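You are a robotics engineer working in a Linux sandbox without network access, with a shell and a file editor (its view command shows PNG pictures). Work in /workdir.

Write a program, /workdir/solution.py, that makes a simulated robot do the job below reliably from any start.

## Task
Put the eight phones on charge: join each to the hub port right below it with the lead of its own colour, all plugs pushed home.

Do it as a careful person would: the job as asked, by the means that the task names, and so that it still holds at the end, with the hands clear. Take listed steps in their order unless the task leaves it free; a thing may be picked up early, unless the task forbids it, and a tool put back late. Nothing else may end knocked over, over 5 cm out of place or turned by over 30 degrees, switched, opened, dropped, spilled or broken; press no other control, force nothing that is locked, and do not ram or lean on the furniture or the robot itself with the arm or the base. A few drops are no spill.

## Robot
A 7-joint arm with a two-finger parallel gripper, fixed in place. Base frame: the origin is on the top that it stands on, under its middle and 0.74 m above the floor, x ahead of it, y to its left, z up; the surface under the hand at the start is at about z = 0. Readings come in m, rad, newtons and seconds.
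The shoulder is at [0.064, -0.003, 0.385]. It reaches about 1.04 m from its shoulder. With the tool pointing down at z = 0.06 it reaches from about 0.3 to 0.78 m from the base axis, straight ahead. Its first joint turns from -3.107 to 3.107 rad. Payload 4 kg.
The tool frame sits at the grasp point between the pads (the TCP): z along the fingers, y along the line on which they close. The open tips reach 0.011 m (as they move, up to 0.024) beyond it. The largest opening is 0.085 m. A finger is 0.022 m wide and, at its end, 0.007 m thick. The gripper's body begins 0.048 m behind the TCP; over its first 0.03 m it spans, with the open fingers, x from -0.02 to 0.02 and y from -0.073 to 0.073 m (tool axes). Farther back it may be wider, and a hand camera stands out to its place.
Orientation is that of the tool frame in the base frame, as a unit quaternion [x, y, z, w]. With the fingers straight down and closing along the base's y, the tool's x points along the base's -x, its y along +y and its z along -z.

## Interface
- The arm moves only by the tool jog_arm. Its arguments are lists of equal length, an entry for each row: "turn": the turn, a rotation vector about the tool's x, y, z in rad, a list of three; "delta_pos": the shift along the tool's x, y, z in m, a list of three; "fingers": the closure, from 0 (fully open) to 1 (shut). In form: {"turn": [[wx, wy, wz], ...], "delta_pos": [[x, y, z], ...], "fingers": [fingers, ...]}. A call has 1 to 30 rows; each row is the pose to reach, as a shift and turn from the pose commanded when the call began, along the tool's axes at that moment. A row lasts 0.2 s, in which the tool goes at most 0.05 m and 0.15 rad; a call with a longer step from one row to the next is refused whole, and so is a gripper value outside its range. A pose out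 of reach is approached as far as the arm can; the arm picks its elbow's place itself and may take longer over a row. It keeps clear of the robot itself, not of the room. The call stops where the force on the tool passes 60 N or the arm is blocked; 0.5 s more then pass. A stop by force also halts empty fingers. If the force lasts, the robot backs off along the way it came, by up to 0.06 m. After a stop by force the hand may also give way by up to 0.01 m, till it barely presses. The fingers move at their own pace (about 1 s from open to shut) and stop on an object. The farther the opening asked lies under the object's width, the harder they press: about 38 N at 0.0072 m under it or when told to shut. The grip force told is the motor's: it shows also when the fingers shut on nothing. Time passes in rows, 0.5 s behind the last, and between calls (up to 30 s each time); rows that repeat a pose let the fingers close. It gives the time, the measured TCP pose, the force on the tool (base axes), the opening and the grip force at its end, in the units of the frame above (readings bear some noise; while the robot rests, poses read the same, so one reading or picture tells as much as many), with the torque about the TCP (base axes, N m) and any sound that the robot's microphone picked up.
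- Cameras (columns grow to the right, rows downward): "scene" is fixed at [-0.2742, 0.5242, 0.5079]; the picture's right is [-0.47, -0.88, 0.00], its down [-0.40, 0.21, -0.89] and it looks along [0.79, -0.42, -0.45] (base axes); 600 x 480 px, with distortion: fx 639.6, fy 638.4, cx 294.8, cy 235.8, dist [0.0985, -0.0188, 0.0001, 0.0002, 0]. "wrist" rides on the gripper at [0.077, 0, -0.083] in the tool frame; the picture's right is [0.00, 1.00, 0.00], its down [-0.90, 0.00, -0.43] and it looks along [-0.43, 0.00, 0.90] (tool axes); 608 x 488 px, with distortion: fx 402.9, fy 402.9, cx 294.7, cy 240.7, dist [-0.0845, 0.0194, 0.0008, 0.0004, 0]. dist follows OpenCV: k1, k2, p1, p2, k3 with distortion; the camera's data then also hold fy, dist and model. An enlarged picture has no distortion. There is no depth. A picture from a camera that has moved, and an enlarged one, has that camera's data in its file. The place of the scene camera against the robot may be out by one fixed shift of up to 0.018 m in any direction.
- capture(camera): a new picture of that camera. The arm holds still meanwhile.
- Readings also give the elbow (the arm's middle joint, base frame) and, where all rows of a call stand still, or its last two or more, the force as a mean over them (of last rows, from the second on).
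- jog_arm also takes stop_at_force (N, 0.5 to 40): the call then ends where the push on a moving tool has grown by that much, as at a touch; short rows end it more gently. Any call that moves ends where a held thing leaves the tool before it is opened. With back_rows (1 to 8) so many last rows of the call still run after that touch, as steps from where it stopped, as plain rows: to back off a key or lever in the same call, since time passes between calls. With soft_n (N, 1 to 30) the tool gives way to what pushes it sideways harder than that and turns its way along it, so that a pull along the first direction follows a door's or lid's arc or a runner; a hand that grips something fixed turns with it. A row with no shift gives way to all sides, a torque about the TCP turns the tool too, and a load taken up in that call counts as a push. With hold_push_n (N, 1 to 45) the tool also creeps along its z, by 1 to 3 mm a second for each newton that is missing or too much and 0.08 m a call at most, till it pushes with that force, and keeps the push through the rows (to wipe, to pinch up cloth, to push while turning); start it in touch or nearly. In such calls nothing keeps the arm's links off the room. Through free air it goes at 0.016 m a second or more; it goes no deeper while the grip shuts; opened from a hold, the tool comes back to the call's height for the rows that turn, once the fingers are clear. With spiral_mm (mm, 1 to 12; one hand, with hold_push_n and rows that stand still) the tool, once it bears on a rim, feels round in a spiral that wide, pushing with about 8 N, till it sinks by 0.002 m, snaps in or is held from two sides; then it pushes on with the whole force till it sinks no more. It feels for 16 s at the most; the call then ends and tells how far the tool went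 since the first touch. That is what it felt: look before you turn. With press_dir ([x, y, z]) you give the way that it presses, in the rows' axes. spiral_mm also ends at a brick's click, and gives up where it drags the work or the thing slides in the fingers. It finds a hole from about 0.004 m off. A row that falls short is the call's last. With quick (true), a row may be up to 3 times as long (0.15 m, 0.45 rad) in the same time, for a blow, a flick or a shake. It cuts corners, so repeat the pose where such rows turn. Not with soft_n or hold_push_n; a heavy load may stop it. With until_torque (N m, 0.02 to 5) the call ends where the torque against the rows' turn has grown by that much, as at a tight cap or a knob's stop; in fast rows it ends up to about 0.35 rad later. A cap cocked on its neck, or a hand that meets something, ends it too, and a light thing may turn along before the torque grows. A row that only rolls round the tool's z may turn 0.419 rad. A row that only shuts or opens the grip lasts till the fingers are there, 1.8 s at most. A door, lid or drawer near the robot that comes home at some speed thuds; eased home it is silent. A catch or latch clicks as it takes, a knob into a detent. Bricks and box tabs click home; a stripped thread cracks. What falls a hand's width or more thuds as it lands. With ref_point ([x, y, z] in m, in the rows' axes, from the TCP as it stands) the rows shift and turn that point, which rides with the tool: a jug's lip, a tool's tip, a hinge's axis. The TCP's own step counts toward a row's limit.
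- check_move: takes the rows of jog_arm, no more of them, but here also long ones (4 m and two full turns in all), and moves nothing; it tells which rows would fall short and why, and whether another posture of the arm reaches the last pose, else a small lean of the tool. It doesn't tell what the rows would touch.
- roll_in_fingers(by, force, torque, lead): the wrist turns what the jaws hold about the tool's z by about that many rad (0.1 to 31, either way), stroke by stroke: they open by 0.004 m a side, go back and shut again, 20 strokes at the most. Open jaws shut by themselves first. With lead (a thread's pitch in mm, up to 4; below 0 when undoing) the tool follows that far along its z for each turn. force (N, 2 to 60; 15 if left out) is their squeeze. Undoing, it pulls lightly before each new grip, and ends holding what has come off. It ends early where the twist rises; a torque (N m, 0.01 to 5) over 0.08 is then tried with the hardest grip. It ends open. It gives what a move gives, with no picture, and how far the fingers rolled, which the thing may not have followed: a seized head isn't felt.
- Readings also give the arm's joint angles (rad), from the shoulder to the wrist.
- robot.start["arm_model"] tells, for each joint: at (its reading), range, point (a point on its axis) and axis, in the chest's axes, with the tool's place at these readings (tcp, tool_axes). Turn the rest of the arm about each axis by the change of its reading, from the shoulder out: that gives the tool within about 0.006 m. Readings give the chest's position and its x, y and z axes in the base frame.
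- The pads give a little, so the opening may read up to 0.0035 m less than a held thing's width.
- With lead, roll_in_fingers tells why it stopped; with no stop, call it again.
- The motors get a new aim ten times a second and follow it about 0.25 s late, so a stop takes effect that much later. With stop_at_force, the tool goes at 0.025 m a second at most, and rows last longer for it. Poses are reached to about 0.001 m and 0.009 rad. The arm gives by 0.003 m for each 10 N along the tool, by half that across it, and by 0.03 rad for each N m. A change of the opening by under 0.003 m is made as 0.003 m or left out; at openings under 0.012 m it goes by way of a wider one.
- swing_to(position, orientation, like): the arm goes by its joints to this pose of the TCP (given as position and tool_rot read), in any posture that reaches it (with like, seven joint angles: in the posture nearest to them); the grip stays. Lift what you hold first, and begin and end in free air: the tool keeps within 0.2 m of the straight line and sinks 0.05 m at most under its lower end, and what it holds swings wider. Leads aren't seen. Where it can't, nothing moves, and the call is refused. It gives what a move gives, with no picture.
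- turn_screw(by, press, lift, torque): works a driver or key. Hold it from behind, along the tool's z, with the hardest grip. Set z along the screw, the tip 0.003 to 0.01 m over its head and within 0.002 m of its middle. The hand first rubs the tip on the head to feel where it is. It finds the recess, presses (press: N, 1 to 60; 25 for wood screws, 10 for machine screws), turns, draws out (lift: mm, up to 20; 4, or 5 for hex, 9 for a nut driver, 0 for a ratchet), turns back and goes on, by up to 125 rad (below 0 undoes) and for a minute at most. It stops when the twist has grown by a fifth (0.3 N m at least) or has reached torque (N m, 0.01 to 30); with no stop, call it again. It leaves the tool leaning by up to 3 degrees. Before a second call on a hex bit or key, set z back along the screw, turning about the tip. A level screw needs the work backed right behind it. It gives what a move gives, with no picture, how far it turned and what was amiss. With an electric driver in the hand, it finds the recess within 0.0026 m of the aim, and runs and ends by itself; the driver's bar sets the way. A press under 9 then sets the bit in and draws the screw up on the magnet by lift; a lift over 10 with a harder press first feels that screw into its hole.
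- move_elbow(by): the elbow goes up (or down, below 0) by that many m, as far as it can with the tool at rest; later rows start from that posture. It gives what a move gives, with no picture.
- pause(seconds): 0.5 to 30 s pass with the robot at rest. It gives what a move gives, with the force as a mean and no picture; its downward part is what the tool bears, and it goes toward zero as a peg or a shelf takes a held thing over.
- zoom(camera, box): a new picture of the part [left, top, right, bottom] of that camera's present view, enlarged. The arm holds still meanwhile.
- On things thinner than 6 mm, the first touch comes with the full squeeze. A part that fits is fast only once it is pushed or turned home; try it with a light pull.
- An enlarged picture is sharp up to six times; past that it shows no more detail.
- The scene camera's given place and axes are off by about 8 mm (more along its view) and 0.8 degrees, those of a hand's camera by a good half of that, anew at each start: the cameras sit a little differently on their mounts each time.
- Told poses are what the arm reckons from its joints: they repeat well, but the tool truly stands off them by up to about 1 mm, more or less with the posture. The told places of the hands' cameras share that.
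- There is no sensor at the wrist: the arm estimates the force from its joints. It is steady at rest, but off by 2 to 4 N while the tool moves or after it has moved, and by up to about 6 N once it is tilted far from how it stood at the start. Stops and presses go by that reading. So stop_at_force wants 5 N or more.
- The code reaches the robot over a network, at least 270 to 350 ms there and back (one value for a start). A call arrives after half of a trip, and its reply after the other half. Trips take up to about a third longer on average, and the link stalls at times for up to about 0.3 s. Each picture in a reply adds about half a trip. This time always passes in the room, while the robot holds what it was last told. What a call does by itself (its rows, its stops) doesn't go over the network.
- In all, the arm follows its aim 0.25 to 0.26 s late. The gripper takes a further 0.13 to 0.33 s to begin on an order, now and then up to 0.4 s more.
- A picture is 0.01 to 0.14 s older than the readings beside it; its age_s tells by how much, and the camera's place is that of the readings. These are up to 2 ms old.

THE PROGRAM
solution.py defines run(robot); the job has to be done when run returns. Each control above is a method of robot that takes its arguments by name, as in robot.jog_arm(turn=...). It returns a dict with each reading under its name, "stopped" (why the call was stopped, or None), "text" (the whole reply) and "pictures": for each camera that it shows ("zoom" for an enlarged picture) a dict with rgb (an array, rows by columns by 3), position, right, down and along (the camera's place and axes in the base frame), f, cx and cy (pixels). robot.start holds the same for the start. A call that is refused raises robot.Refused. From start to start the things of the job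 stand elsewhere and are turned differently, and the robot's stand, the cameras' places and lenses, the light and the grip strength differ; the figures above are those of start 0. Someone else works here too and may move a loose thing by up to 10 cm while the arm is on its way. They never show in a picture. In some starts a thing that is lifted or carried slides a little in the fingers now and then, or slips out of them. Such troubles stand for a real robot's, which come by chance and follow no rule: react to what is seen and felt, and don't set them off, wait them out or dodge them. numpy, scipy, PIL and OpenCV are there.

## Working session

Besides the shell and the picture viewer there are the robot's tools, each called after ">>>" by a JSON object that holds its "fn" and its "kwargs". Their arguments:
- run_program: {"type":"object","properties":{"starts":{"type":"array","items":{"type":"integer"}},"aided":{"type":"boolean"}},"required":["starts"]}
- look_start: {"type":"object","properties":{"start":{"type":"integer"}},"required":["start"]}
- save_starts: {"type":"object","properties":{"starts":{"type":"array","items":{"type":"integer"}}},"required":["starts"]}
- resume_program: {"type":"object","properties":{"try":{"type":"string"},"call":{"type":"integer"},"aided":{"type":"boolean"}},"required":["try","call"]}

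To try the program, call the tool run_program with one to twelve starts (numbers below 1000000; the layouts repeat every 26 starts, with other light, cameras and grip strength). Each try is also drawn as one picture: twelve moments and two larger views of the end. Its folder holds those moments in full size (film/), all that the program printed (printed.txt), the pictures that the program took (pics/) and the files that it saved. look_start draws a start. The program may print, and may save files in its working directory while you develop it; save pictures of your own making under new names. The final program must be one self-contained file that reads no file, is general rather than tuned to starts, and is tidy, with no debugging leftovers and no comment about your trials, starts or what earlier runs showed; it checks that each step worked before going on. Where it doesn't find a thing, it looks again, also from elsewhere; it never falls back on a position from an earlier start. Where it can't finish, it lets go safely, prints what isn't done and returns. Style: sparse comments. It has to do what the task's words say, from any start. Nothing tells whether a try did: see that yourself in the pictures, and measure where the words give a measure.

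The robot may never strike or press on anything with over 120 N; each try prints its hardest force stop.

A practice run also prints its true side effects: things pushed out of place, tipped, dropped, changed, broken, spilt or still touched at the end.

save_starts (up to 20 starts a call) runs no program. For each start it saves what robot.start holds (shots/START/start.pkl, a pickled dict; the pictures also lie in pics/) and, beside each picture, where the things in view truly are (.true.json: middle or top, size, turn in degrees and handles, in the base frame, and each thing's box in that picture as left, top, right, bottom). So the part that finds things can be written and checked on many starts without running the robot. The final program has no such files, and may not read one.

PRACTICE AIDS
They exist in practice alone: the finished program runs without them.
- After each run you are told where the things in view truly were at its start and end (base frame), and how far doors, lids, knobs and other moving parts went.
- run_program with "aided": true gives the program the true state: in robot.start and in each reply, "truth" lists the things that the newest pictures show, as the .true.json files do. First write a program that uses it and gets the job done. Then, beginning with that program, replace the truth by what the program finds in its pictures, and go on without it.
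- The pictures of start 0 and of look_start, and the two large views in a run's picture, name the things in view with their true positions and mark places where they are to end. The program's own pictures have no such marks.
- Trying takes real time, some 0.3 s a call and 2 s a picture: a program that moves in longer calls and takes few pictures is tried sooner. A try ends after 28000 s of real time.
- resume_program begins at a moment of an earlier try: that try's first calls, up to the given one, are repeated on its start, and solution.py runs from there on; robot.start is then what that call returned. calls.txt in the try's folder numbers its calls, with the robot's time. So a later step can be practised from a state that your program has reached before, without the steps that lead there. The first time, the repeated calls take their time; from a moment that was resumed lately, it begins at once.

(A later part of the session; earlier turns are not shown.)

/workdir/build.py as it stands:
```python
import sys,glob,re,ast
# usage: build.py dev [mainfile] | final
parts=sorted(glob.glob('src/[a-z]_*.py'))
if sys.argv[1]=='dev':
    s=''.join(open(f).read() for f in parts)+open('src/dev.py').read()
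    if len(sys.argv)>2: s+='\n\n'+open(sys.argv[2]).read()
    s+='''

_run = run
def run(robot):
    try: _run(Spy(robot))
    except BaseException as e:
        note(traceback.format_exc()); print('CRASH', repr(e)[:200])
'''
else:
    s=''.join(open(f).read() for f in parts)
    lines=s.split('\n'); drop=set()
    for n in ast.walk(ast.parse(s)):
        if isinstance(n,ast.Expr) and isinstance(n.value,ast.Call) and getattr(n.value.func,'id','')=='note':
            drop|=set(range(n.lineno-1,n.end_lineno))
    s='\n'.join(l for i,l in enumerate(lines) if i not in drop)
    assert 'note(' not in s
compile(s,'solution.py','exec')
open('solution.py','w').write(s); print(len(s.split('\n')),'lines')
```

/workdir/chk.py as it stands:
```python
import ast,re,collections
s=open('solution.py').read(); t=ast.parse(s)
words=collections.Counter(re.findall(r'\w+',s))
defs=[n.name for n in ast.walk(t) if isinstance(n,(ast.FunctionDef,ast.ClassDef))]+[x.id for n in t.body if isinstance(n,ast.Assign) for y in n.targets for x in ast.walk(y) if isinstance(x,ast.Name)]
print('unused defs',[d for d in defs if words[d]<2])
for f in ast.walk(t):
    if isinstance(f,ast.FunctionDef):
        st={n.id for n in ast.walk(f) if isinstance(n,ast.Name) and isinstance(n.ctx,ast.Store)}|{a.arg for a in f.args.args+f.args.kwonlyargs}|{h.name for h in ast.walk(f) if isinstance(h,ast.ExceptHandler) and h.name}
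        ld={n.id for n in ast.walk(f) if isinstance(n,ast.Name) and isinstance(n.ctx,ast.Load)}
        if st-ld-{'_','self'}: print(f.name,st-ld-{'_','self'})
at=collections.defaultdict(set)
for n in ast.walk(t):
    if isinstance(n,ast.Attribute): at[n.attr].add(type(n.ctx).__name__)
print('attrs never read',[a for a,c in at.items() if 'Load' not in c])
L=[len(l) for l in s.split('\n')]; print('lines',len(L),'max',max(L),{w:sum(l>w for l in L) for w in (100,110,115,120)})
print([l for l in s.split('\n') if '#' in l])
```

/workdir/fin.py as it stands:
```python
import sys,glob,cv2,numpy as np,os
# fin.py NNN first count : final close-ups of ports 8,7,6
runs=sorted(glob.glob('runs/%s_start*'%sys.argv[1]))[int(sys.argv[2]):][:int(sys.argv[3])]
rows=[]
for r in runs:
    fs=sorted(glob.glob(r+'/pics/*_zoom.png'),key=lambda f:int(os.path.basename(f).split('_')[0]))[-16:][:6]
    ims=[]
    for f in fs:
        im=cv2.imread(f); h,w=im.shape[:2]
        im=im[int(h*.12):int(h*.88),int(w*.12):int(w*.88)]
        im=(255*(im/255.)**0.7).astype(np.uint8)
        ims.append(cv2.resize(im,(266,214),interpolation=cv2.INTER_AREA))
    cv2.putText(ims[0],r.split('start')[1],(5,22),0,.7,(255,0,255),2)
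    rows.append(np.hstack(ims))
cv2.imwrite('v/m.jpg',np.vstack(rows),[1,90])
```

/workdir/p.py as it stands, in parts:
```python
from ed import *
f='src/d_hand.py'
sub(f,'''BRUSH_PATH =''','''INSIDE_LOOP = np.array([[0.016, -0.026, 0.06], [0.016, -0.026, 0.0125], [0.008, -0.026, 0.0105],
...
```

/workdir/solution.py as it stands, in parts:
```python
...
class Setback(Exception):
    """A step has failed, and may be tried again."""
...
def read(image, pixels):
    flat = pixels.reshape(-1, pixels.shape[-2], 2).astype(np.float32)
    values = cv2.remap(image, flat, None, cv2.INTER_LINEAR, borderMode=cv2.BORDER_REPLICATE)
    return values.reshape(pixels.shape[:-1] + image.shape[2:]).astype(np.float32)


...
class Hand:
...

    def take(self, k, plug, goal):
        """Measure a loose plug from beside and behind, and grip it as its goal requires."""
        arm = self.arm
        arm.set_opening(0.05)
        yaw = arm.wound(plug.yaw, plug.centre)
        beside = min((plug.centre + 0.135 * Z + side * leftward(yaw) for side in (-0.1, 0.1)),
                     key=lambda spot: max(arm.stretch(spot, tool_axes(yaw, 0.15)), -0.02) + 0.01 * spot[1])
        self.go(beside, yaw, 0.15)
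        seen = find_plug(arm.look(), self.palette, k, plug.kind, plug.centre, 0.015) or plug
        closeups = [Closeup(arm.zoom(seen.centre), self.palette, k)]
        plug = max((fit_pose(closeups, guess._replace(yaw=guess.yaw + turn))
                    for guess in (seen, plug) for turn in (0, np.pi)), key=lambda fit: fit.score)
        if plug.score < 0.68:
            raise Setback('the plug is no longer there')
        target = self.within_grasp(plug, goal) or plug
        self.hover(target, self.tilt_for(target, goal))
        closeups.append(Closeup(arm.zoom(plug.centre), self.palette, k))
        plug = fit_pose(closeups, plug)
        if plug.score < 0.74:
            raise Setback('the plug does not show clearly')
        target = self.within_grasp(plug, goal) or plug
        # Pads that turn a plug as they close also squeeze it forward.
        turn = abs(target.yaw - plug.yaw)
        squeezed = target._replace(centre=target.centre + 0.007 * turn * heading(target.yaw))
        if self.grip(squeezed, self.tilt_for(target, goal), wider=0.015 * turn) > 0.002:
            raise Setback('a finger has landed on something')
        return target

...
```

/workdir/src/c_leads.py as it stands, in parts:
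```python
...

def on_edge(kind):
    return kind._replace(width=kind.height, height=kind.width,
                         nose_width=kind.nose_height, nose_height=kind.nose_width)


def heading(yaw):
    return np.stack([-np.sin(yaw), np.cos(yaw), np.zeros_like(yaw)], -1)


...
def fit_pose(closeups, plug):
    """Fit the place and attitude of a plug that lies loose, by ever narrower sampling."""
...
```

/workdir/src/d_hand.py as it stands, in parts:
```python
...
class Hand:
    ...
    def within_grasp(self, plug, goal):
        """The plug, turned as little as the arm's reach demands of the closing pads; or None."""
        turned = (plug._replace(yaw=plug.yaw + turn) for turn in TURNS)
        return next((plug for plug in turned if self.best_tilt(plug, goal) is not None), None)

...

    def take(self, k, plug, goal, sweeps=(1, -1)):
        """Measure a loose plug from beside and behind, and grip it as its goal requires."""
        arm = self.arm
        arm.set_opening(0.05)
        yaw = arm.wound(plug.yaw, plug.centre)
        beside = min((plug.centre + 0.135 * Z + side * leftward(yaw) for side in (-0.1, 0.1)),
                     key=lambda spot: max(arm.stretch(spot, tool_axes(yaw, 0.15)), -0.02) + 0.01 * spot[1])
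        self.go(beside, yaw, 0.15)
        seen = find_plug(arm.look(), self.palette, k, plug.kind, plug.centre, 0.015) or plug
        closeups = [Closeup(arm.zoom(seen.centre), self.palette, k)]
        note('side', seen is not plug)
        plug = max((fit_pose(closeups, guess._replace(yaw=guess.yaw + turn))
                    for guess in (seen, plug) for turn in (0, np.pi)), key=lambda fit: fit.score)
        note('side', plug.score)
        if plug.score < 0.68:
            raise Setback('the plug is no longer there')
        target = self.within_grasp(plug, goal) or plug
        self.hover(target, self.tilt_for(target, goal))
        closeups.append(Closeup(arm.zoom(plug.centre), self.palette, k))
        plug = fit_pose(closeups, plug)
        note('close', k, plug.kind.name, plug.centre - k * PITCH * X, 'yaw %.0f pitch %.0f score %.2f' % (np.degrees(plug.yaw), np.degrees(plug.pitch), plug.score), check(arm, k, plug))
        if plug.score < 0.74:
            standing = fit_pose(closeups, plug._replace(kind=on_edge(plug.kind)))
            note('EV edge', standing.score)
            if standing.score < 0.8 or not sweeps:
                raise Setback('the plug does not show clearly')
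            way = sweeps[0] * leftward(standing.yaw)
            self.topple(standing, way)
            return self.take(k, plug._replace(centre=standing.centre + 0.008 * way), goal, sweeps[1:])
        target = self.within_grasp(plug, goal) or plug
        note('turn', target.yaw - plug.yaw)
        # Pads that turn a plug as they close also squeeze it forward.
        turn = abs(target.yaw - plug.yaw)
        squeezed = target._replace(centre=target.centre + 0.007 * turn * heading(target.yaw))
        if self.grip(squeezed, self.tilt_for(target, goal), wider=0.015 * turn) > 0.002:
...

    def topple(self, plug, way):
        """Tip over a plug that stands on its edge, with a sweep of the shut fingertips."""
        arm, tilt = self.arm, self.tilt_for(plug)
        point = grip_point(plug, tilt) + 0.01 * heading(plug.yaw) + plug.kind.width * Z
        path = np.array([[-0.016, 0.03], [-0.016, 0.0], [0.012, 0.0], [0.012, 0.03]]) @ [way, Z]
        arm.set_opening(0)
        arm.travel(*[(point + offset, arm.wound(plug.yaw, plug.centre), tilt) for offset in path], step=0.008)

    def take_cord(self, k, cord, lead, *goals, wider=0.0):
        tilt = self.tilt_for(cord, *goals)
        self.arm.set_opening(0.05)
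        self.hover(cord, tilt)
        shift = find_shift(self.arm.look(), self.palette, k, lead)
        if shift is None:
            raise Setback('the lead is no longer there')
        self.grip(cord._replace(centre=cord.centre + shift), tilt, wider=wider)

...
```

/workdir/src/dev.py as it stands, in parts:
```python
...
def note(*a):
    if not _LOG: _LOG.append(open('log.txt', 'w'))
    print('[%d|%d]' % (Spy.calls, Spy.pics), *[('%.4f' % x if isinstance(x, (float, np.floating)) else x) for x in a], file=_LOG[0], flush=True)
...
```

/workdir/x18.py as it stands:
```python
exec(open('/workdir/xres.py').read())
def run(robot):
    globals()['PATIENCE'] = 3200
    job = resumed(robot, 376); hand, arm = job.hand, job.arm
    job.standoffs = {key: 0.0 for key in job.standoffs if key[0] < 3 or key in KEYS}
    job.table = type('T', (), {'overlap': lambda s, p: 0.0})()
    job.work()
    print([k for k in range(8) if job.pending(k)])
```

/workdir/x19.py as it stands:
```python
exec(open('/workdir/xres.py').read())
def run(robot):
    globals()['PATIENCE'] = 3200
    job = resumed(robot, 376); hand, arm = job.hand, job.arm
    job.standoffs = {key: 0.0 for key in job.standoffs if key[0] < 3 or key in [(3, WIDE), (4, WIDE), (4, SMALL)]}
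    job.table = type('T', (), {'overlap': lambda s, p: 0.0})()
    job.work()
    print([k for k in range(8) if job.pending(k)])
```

View /workdir/v/m.jpg

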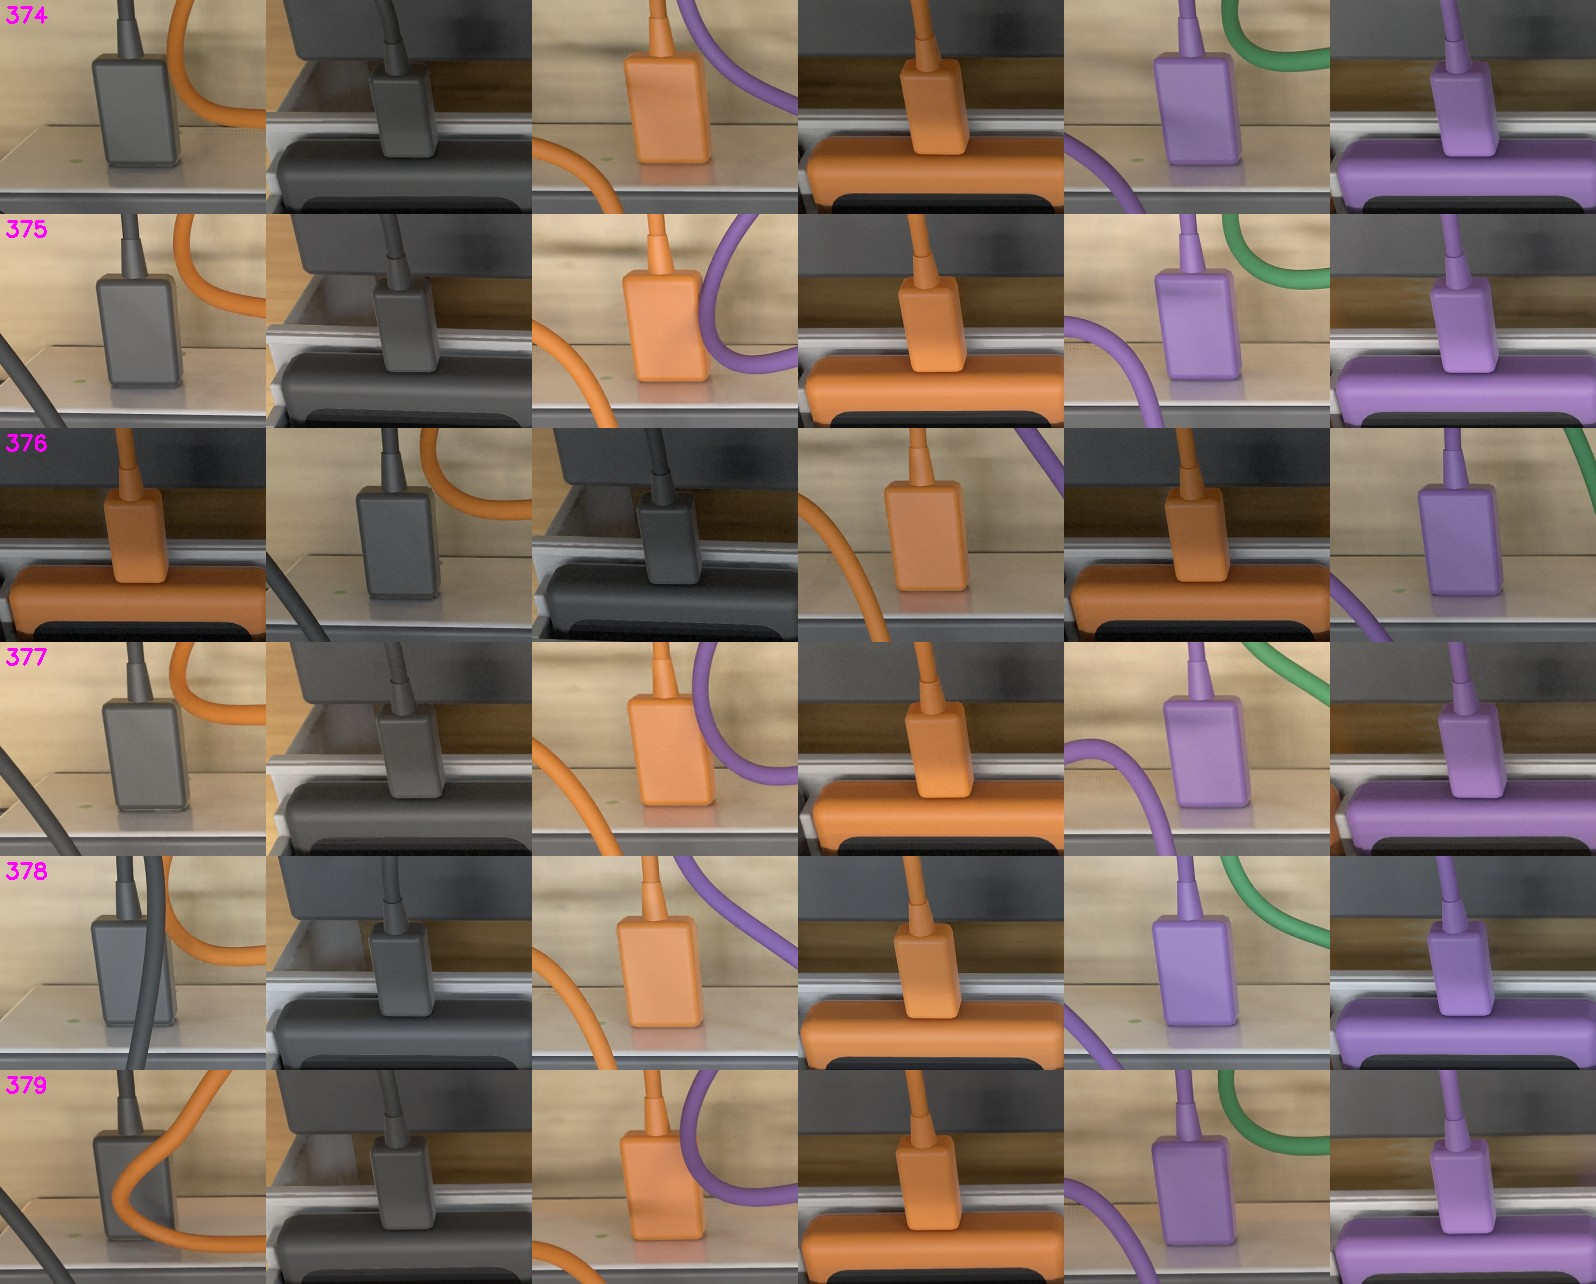

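```bash
cd /workdir && python3 fin.py 055 6 6
```

```text
(no output)
```

View /workdir/v/m.jpg

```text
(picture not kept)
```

```bash
cd /workdir && cat src/a_base.py; cat runs/059_start376/log.txt | head -60
```

```text
"""Join eight phones to the hub ports below them, each with the lead of its colour.

The bench frame has its origin on the table under the first hub port: x runs along the
hub, y into the ports, z up. The hand works with its camera behind the plug.
"""
from collections import Counter, namedtuple

import cv2
import numpy as np
from scipy import ndimage
from scipy.optimize import least_squares, linear_sum_assignment
from scipy.spatial.transform import Rotation

X, Y, Z = np.eye(3)

PORTS = 8
PITCH = 0.066
HUB_PORT = np.array([0.0, 0.0, 0.032])
PHONE_PORT = np.array([0.0, 0.054, 0.0788])
HUB_TOP = 0.051
HUB_OPENING = (0.0133, 0.0057)
PHONE_OPENING = (0.0096, 0.0037)

OPENING = 0.0853
TIP_SHUT = 0.0238
TIP_OPEN = 0.011
FINGER_HALF = 0.011
FINGER_THICK = 0.0073
SHOULDER = np.array([0.06, 0.0, 0.385])
WRIST_TO_TCP = 0.3095
WRIST_REACH = (0.267, 0.725)
JOINT_STIFFNESS = np.array([820.0] * 4 + [440.0] * 3)


class Trouble(Exception):
    """The job cannot go on."""


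class Setback(Exception):
    """A step has failed, and may be tried again."""


def turn_z(angle):
    return Rotation.from_rotvec(angle * Z).as_matrix()


def wrap(angle):
    return (angle + np.pi) % (2 * np.pi) - np.pi


def tool_axes(yaw=0.0, tilt=0.0):
    """The tool behind a plug that points along y turned by yaw, leaning back by tilt."""
    z = np.array([0.0, np.sin(tilt), -np.cos(tilt)])
    x = np.array([0.0, -np.cos(tilt), -np.sin(tilt)])
    return turn_z(yaw) @ np.column_stack([x, np.cross(z, x), z])


def grid(origin, along_columns, along_rows, columns, rows):
    return (np.asarray(origin) + np.arange(columns)[None, :, None] * along_columns
            + np.arange(rows)[:, None, None] * along_rows)


def read(image, pixels):
    flat = pixels.reshape(-1, pixels.shape[-2], 2).astype(np.float32)
    values = cv2.remap(image, flat, None, cv2.INTER_LINEAR, borderMode=cv2.BORDER_REPLICATE)
    return values.reshape(pixels.shape[:-1] + image.shape[2:]).astype(np.float32)


class Frame:
    def __init__(self, origin=(0.0, 0.0, 0.0), yaw=0.0):
        self.origin, self.yaw = np.array(origin, float), float(yaw)
        self.axes = turn_z(yaw)

    def out(self, points):
        return np.asarray(points) @ self.axes.T + self.origin

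    def into(self, points):
        return (np.asarray(points) - self.origin) @ self.axes


class View:
    """A wrist picture, with its camera placed in a given frame and its mount corrected."""

    def __init__(self, picture, frame, mount_error):
        self.picture = picture
        self.rgb = picture['rgb']
        told = np.column_stack([picture[k] for k in ('right', 'down', 'along')])
        self.origin = frame.into(picture['position'] + told @ mount_error[:3])
        self.axes = frame.axes.T @ told @ Rotation.from_rotvec(mount_error[3:]).as_matrix()
        self.focal = np.array([picture['f'], picture.get('fy', picture['f'])])
        self.centre = np.array([picture['cx'], picture['cy']])
        self.dist = np.array(picture.get('dist', np.zeros(5)), float)

    def project(self, points):
        p = (np.asarray(points) - self.origin) @ self.axes
        depth = np.maximum(p[..., 2], 1e-3)
        x, y = np.clip(p[..., 0] / depth, -1.3, 1.3), np.clip(p[..., 1] / depth, -1.3, 1.3)
        k1, k2, p1, p2, k3 = self.dist
        r = x * x + y * y
        gain = 1 + r * (k1 + r * (k2 + r * k3))
        xy = np.stack([x * gain + 2 * p1 * x * y + p2 * (r + 2 * x * x),
                       y * gain + p1 * (r + 2 * y * y) + 2 * p2 * x * y], -1)
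        return xy * self.focal + self.centre

    def sample(self, points, image=None):
        return read(self.rgb if image is None else image, self.project(points))

    def clear(self, points):
        """Which points fall in the picture and clear of the open fingers."""
        at = self.project(points)
        height, width = self.rgb.shape[:2]
        inside = (at > 3).all(-1) & (at[..., 0] < width - 4) & (at[..., 1] < height - 4)
        across, down = np.moveaxis((at - self.centre) / self.focal, -1, 0)
        tip_row, left, right = self.picture.get('fingers', (np.inf, 0, 0))
        return inside & ((down < tip_row) | ((across > left) & (across < right)))


class Arm:
    """Moves in the working frame, and keeps track of the commanded pose."""

    def __init__(self, robot):
        self.robot = robot
        self.reading = robot.start
        self.frame = Frame()
        self.mount_error = np.zeros(6)
        self.calibrated = False
        self.closure = 0.0
        self.yaw = 0.0
        self.picture = None
        self.resync()

    @property
    def position(self):
        return self.frame.into(self.reading['position'])

    @property
    def axes(self):
        return self.frame.axes.T @ Rotation.from_quat(self.reading['tool_rot']).as_matrix()

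    @property
    def tilt(self):
        return float(np.arcsin(self.axes[:, 2] @ turn_z(self.yaw) @ Y))

    @property
    def force(self):
        return np.array(self.reading['force']) @ self.frame.axes

    @property
    def width(self):
        return self.reading['gripper_width']

    def use_frame(self, frame):
        self.yaw += self.frame.yaw - frame.yaw
        self.frame = frame
        self.resync()

    def resync(self):
        self.aim, self.aim_axes, self.doubt = self.position, self.axes, 1.0

    def give(self, force):
        """How far beyond the tool the aim has to lie for the arm to exert that force."""
        model, reading = self.robot.start['arm_model'], self.reading
        turn, shift, levers = np.eye(3), np.array(reading['chest position']), np.zeros((7, 3))
        for i, angle in enumerate(np.subtract(reading['joint angles'], model['at'])):
            point, axis = turn @ model['point'][i] + shift, turn @ model['axis'][i]
            levers[i] = np.cross(axis, reading['position'] - point) @ self.frame.axes
            step = Rotation.from_rotvec(angle * axis).as_matrix()
            turn, shift = step @ turn, step @ (shift - point) + point
        return (levers @ force / JOINT_STIFFNESS) @ levers

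    def stretch(self, position, axes):
        """How far the wrist would be outside its range of reach; at most 0 within it."""
        wrist = self.frame.out(np.asarray(position) - axes[:, 2] * WRIST_TO_TCP)
        distance = np.linalg.norm(wrist - SHOULDER)
        return max(WRIST_REACH[0] - distance, distance - WRIST_REACH[1])

    def within_reach(self, position, axes):
        """The pose, leant about the fingertips toward or from the shoulder as far as the reach demands."""
        outward = (position - self.frame.into(SHOULDER)) * [1, 1, 0]
        pivot = np.cross(outward, Z) / np.linalg.norm(outward) * np.sign(np.linalg.norm(outward) - 0.5)
        for angle in np.arange(0, 0.8, 0.004):
            leant = Rotation.from_rotvec(angle * pivot).as_matrix() @ axes
            shifted = position + 0.02 * (axes - leant)[:, 2]
            if self.stretch(shifted, leant) < 0:
                break
        return shifted, leant

    def wound(self, yaw, position):
        """The yaw, counted the way round that the last joint can turn."""
        outward = position - self.frame.into(SHOULDER)
        least = np.arctan2(outward[1], outward[0]) - np.pi / 2 - 0.4
        return least + (yaw - least) % (2 * np.pi)

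    def travel(self, *poses, step=0.04, **options):
        """Go through (position, yaw, tilt) poses, where a stop is a setback."""
        path, last = [], np.r_[self.aim, self.yaw, self.tilt]
        for position, yaw, tilt in poses:
            goal = np.r_[position, yaw, tilt]
            count = max(np.linalg.norm((goal - last)[:3]) / step, np.linalg.norm((goal - last)[3:]) / 0.11)
            states = np.linspace(last, goal, int(count) + 2)[1:]
            path += [(state[:3], tool_axes(*state[3:])) for state in states]
            last = goal
        if not self.follow(path, **options):
            raise Setback(self.reading['stopped'])

    def follow(self, poses, step=0.04, turn_step=0.12, hold=0, **options):
        """Go through (position, axes) poses along straight lines; False if it was stopped."""
        rows = []
        position, axes = self.aim, self.aim_axes
        for pose in poses:
            goal, goal_axes = self.within_reach(*pose)
            shift = goal - position
            turn = Rotation.from_matrix(goal_axes @ axes.T).as_rotvec()
            count = int(max(1, np.ceil(np.linalg.norm(shift) / step),
                            np.ceil(np.linalg.norm(turn) / turn_step)))
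            rows += [(position + shift * t, Rotation.from_rotvec(turn * t).as_matrix() @ axes)
                     for t in np.arange(1, count + 1) / count]
            position, axes = rows[-1]
        rows += rows[-1:] * hold
        while rows:
            count = 1
            while count < min(len(rows), 30) and np.trace(rows[count][1] @ self.aim_axes.T) > -0.5:
                count += 1
            if not self.jog(rows[:count], **options):
                return False
            rows = rows[count:]
        return True

    def jog(self, rows, loaded=False, **options):
        start, start_axes = self.aim, self.aim_axes
        self.reading = self.robot.jog_arm(
            turn=[Rotation.from_matrix(start_axes.T @ axes).as_rotvec().tolist() for _, axes in rows],
            delta_pos=[((position - start) @ start_axes).tolist() for position, _ in rows],
            fingers=[self.closure] * len(rows), **options)
        self.aim, self.aim_axes = rows[-1]
        self.yaw += wrap(np.arctan2(-self.axes[1, 1], -self.axes[0, 1]) - self.yaw)
        if self.reading['stopped']:
            self.resync()
            return False
        if not loaded:
            self.doubt += 0.02 + (np.linalg.norm(self.aim - start) / 0.15) ** 2
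            error = self.position - self.aim
            gain = 1.0 if np.linalg.norm(error) > 0.003 else self.doubt / (self.doubt + 1)
            self.doubt = max(self.doubt * (1 - gain), 0.1)
            self.aim = self.aim + gain * error
            lean = Rotation.from_matrix(self.axes @ self.aim_axes.T).as_rotvec()
            gain = 1.0 if np.linalg.norm(lean) > 0.03 else 0.3
            self.aim_axes = Rotation.from_rotvec(gain * lean).as_matrix() @ self.aim_axes
        return True

    def move(self, position, axes=None, **options):
        return self.follow([(position, self.aim_axes if axes is None else axes)], **options)

    def set_opening(self, width):
        self.closure = float(np.clip(1 - width / OPENING, 0, 1))

    def swing(self, position, yaw, tilt):
        """Take up the posture with the elbow high and the last joint wound to the working side."""
        goal = self.frame.out(position)
        bearing = np.arctan2(goal[1], goal[0] - SHOULDER[0])
        roll = max(yaw + self.frame.yaw - bearing - np.pi / 2, -2.9)
        orientation = Rotation.from_matrix(self.frame.axes @ tool_axes(yaw, tilt)).as_quat()
        try:
            self.reading = self.robot.swing_to(position=goal.tolist(), orientation=orientation.tolist(),
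                                               like=[bearing, 0.5, 0.0, 1.5, 0.0, 1.1, roll])
        except self.robot.Refused:
            note('EV no swing')
            return self.travel((position, yaw, tilt))
        self.yaw = yaw
        self.resync()

    def view(self, picture):
        return View(picture, self.frame, self.mount_error)

    def look(self):
        picture = self.picture = dict(self.robot.capture(camera='wrist')['pictures']['wrist'])
        picture['tool'] = (self.frame.out(self.position), self.frame.axes @ self.axes)
        view = self.view(picture)
        tip = TIP_OPEN + (TIP_SHUT - TIP_OPEN) * np.sqrt(max(1 - self.width / OPENING, 0))
        margin = 0.002 if self.calibrated else 0.012
        corners = np.array([[FINGER_HALF, 0, tip + margin],
                            [-FINGER_HALF, margin - self.width / 2, tip],
                            [-FINGER_HALF, self.width / 2 - margin, tip]])
        at = (view.project(self.position + corners @ self.axes.T) - view.centre) / view.focal
        picture['fingers'] = (at[0, 1], at[1, 0], at[2, 0])
        return view

    def outlook(self):
        """The last plain picture's camera, moved to where it now is."""
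        origin, axes = self.picture['tool']
        view, turn = View(self.picture, Frame(), self.mount_error), self.axes @ axes.T
        view.origin, view.axes = self.position + turn @ (view.origin - origin), turn @ view.axes
        return view

    def zoom(self, point):
        """An enlarged picture of what lies around a point."""
        view = self.outlook()
        size = np.array(view.rgb.shape[1::-1])
        half = size * min(0.026 / np.linalg.norm(point - view.origin), 0.4)
        middle = np.clip(view.project(point), half, size - half)
        box = np.round(np.r_[middle - half, middle + half]).astype(int).tolist()
        return self.view(self.robot.zoom(camera='wrist', box=box)['pictures']['zoom'])
[6|4] side True
[6|4] side 0.7371
[8|5] close 3 small [ 0.0488 -0.0852  0.0061] yaw 20 pitch 14 score 0.54 
[8|5] EV edge 0.9433
[12|7] side True
[12|7] side 0.6963
[14|8] close 3 small [ 0.0304 -0.0914  0.0062] yaw 20 pitch 15 score 0.53 
[14|8] EV edge 0.9499
[18|10] side True
[18|10] side 0.7846
[20|11] close 3 small [ 0.0517 -0.0797  0.004 ] yaw 17 pitch 2 score 0.62 
[20|11] EV edge 0.9669
[20|11] SETBACK the plug does not show clearly
[27|14] side True
[27|14] side 0.7826
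[29|15] close 3 small [ 0.0501 -0.0815  0.0042] yaw 17 pitch 4 score 0.61 
[29|15] EV edge 0.9651
[33|17] side True
[33|17] side 0.7023
[35|18] close 3 small [ 0.0286 -0.0894  0.0062] yaw 19 pitch 15 score 0.52 
[35|18] EV edge 0.9462
[39|20] side True
[39|20] side 0.7619
[41|21] close 3 small [ 0.0504 -0.0784  0.0041] yaw 16 pitch 3 score 0.63 
[41|21] EV edge 0.9727
[41|21] SETBACK the plug does not show clearly
```

```bash
cd /workdir && cat ed.py && python3 - <<'E'
import re
p='src/d_hand.py'; s=open(p).read()
s=s.replace("def take(self, k, plug, goal, sweeps=(1, -1)):","def take(self, k, plug, goal):")
a=s.index("            standing = fit_pose(closeups, plug._replace(kind=on_edge"); b=s.index("        target = self.within_grasp(plug, goal) or plug\n        note('turn'")
s=s[:a]+"            raise Setback('the plug does not show clearly')\n"+s[b:]
a=s.index("    def topple("); b=s.index("    def take_cord(")
s=s[:a]+s[b:]
open(p,'w').write(s)
p='src/c_leads.py'; s=open(p).read()
a=s.index("def on_edge("); b=s.index("def heading(")
s=s[:a]+s[b:]
open(p,'w').write(s)
E
python3 build.py final && diff solution.py keep/final054.py
sed -e 's/KEYS/[(3, WIDE), (3, SMALL), (4, WIDE)]/' -e 's/3200/1500/' x18.py > x19.py; python3 build.py dev x19.py; sed -n 425,445p runs/055_start376/calls.txt | cut -c1-150
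```

```text
import re
def sub(f,a,b,n=1):
    s=open(f).read(); assert s.count(a)>=1,('missing',a[:60]); assert n==0 or s.count(a)==n,('count',s.count(a),a[:60]); open(f,'w').write(s.replace(a,b))
def between(f,a,b,new):
    s=open(f).read(); i=s.index(a); j=len(s) if b is None else s.index(b,i+1); open(f,'w').write(s[:i]+new+s[j:])
1651 lines
1459,1463d1458
<     def under_loop(self, k, plug):
<         """Whether a plug or cable lies where a finger would catch in the loop of the lead before."""
<         x, y, _ = plug.centre
<         return SMALL in self.plugged(k - 1) and x < k * PITCH and -0.125 < y < 0
< 
1471c1466
<         return target is not None and self.table.overlap(plug) < MOST_OVERLAP and not self.under_loop(k, plug)
---
>         return target is not None and self.table.overlap(plug) < MOST_OVERLAP
1532,1533c1527
<             if (hold and hold.centre[1] < 0 and not self.under_loop(k, cord)
<                     and finger_room(cord, {k: lead}) > 0.003):
---
>             if hold and hold.centre[1] < 0 and finger_room(cord, {k: lead}) > 0.003:
1612d1605
<                     self.inspect(k + 1)
1746 lines
425 759.6 s jog_arm
426 761.5 s jog_arm
427 763.0 s jog_arm
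428 764.7 s jog_arm
429 766.2 s jog_arm
430 767.7 s jog_arm
431 769.8 s jog_arm
432 771.8 s jog_arm
433 773.5 s jog_arm
434 775.3 s jog_arm
435 775.6 s zoom
436 778.1 s jog_arm
437 778.5 s capture
438 783.6 s jog_arm
439 784.1 s capture
440 784.7 s zoom
441 786.9 s jog_arm
442 787.4 s zoom
443 789.7 s jog_arm
444 791.4 s jog_arm
445 793.6 s jog_arm
```

>>> {"fn": "resume_program", "kwargs": {"try": "055_start376", "call": 435}}

```text
start 376: the program ran to its end; ended at 1338 s after 348 calls; force stops 0; side effects: none; picture: runs/060_start376/film.png
truly, at the start (base frame, m): red charging lead middle [0.36, 0.151, 0.002]; wide red plug middle [0.341, 0.22, 0.004], turned 2.0 degrees; small red plug middle [0.375, 0.22, 0.004], turned 2.0 degrees; yellow charging lead middle [0.551, 0.177, 0.002]; wide yellow plug middle [0.546, 0.25, 0.004], turned -10.0 degrees; small yellow plug middle [0.579, 0.243, 0.004], turned -10.0 degrees; blue charging lead middle [0.263, 0.136, 0.002]; wide blue plug middle [0.268, 0.208, 0.004], turned -18.0 degrees; small blue plug middle [0.3, 0.196, 0.004], turned -18.0 degrees; white charging lead middle [0.404, 0.234, 0.002]; wide white plug middle [0.361, 0.293, 0.004], turned 23.0 degrees; small white plug middle [0.393, 0.305, 0.004], turned 23.0 degrees; green charging lead middle [0.696, 0.237, 0.002]; wide green plug middle [0.682, 0.308, 0.004], turned -2.0 degrees; small green plug middle [0.716, 0.305, 0.004], turned -2.0 degrees; purple charging lead middle [0.758, 0.216, 0.002]
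truly, at the end (base frame, m): red charging lead middle [0.32, 0.32, 0.047]; wide red plug middle [0.297, 0.342, 0.032], turned 0.0 degrees; small red plug middle [0.297, 0.395, 0.079], turned 0.0 degrees; yellow charging lead middle [0.387, 0.324, 0.045]; wide yellow plug middle [0.363, 0.342, 0.032], turned 0.0 degrees; small yellow plug middle [0.363, 0.395, 0.079], turned 0.0 degrees; blue charging lead middle [0.45, 0.311, 0.052]; wide blue plug middle [0.429, 0.342, 0.032], turned 0.0 degrees; small blue plug middle [0.429, 0.395, 0.079], turned 0.0 degrees; white charging lead middle [0.519, 0.326, 0.044]; wide white plug middle [0.495, 0.342, 0.032], turned 0.0 degrees; small white plug middle [0.495, 0.395, 0.079], turned 0.0 degrees; green charging lead middle [0.587, 0.325, 0.043]; wide green plug middle [0.561, 0.342, 0.032], turned 0.0 degrees; small green plug middle [0.56, 0.395, 0.079], turned 0.0 degrees; purple charging lead middle [0.654, 0.331, 0.049]
[]
```

```bash
cd /workdir && grep -v -E "push|standoff|before|side|sight" runs/060_start376/log.txt | cut -c1-170 | head -50
```

```text
[1|1] === port 4 775.6000
[1|1] inspect 5 [-1000.0, -1000.0]
[2|2] inspect 4 [-0.8, -1000.0]
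[4|3] EV cannot (array([-0.0451, -0.067 ,  0.0035]), 1.76)
[4|3] EV unplug 0
[8|3] grip wide 0.0160 tilt 0.15 strain -0.149 [ 2.     -0.5002  2.3   ] [ 0.9943 -0.5284  0.3901] [ 0.4  1.1 -0.2  1.4  0.1  0.6 -2.1]
[9|3]   ! jog_arm None ['heard: pop']
[20|4]   ! jog_arm None ['heard: snap']
[27|5] inspect 4 [-0.8, -1000.0]
[30|7] inspect 3 [0.1, 0.3]
[37|11] close 4 small [ 0.0783 -0.0719  0.0036] yaw -42 pitch -1 score 1.04 
[37|11] turn 0.0000
[40|11] grip small 0.0121 tilt 0.15 strain -0.136 [1.1001 0.7999 1.4   ] [-0.1295  0.0581  0.5869] [ 0.4  1.1 -0.   1.3 -0.1  0.6 -2.6]
[48|12]   ! jog_arm None ['heard: snap']
[56|14] inspect 4 [-0.8, -0.1]
[59|16] inspect 3 [0.1, 0.2]
[59|16] === port 5 870.1000
[59|16] inspect 6 [-1000.0, -1000.0]
[59|16] inspect 5 [-1000.0, -1000.0]
[71|21] scan 5:2/0.7 6:2/0.8 7:2/0.7 map021
[76|24] close 5 wide [ 0.1383 -0.0634  0.0043] yaw -21 pitch 2 score 1.01 
[76|24] turn 0.0000
[79|24] grip wide 0.0160 tilt 0.30 strain -0.023 [ 0.2998 -2.      4.3   ] [-0.0877 -0.3996 -0.5361] [ 0.2  1.4 -0.2  0.6 -0.   1.  -2.2]
[104|25]   ! jog_arm None ['heard: snap']
[110|26] inspect 5 [0.1, -1000.0]
[117|30] close 5 small [ 0.0841 -0.0832  0.0036] yaw -51 pitch -1 score 1.04 
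[117|30] turn 0.0000
[120|30] grip small 0.0121 tilt 0.15 strain -0.077 [ 0.8998 -1.9001  2.2   ] [ 0.0823  0.0706 -0.2142] [ 0.4  1.2  0.   1.  -0.1  0.8 -2.8]
[128|31]   ! jog_arm None ['heard: snap']
[136|33] inspect 5 [0.2, -0.1]
[139|35] inspect 4 [-0.8, -0.0]
[139|35] === port 6 1003.9000
[139|35] inspect 7 [-1000.0, -1000.0]
[139|35] inspect 6 [-1000.0, -1000.0]
[151|40] scan 6:2/0.8 7:2/0.7 map040
[156|43] close 6 wide [-0.2273 -0.2149  0.0042] yaw -7 pitch -1 score 1.04 
[156|43] turn 0.0000
[159|43] grip wide 0.0160 tilt 0.15 strain -0.141 [-0.7     0.2001  1.7   ] [ 0.4832  0.3329 -0.0137] [ 0.   0.9 -0.2  2.   0.   0.2 -1.9]
[170|44]   ! jog_arm None ['heard: snap']
[176|45] inspect 6 [-0.1, -1000.0]
[183|49] close 6 small [ 0.0726 -0.0582  0.0036] yaw -31 pitch -0 score 1.04 
[183|49] turn 0.0000
[186|49] grip small 0.0121 tilt 0.25 strain -0.030 [-0.4  0.5  2. ] [ 0.5309 -0.5309  0.5898] [ 0.3  1.4 -0.2  0.7 -0.   0.9 -2.4]
[195|50]   ! jog_arm None ['heard: snap']
[202|52] inspect 6 [0.1, -0.0]
[205|54] inspect 5 [0.1, 0.0]
[205|54] === port 7 1112.9000
[205|54] inspect 8 [-1000.0, -1000.0]
[205|54] inspect 7 [-1000.0, -1000.0]
[217|59] scan 7:2/0.7 map059
```

View /workdir/runs/060_start376/film.png

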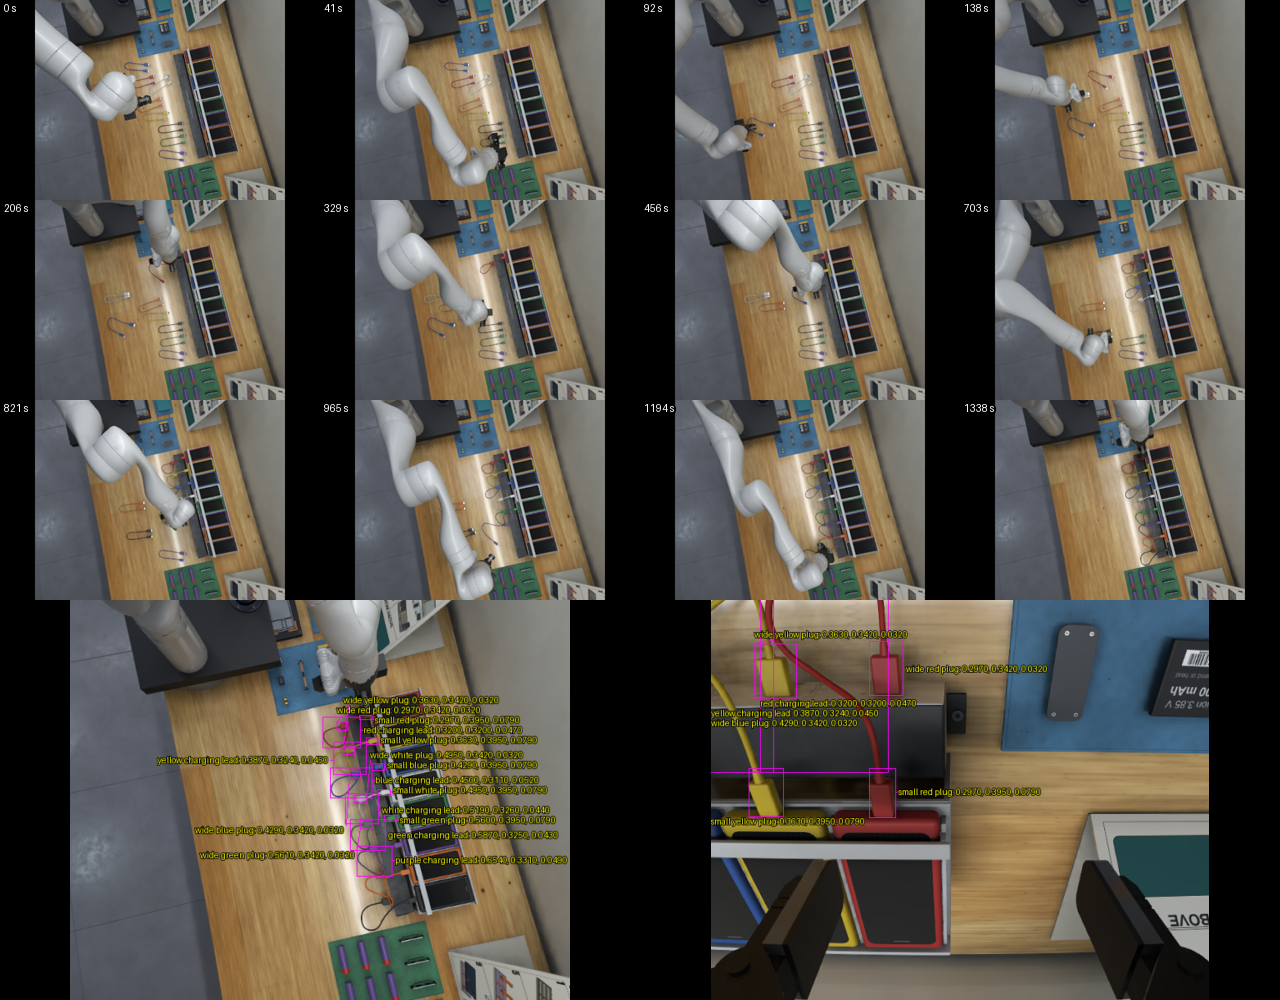

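```bash
cd /workdir && python3 build.py final && python3 chk.py; cp solution.py keep/final061.py; rm -rf keep/src061; cp -r src keep/src061
```

```text
1651 lines
unused defs ['run']
attrs never read []
lines 1651 max 110 {100: 75, 110: 0, 115: 0, 120: 0}
['# Finding the rack, and calibrating the camera on its ports and on the fingers', '# Finding plugs and cables', '# Measuring a plug in enlarged pictures', '# Taking, laying down and plugging in', '        # Pads that turn a plug as they close also squeeze it forward.', '            # Rising at once would hook the cable that crosses over the plug.', "            # The last lead's loop may hang over the port: brush it aside.", '# The job']
```

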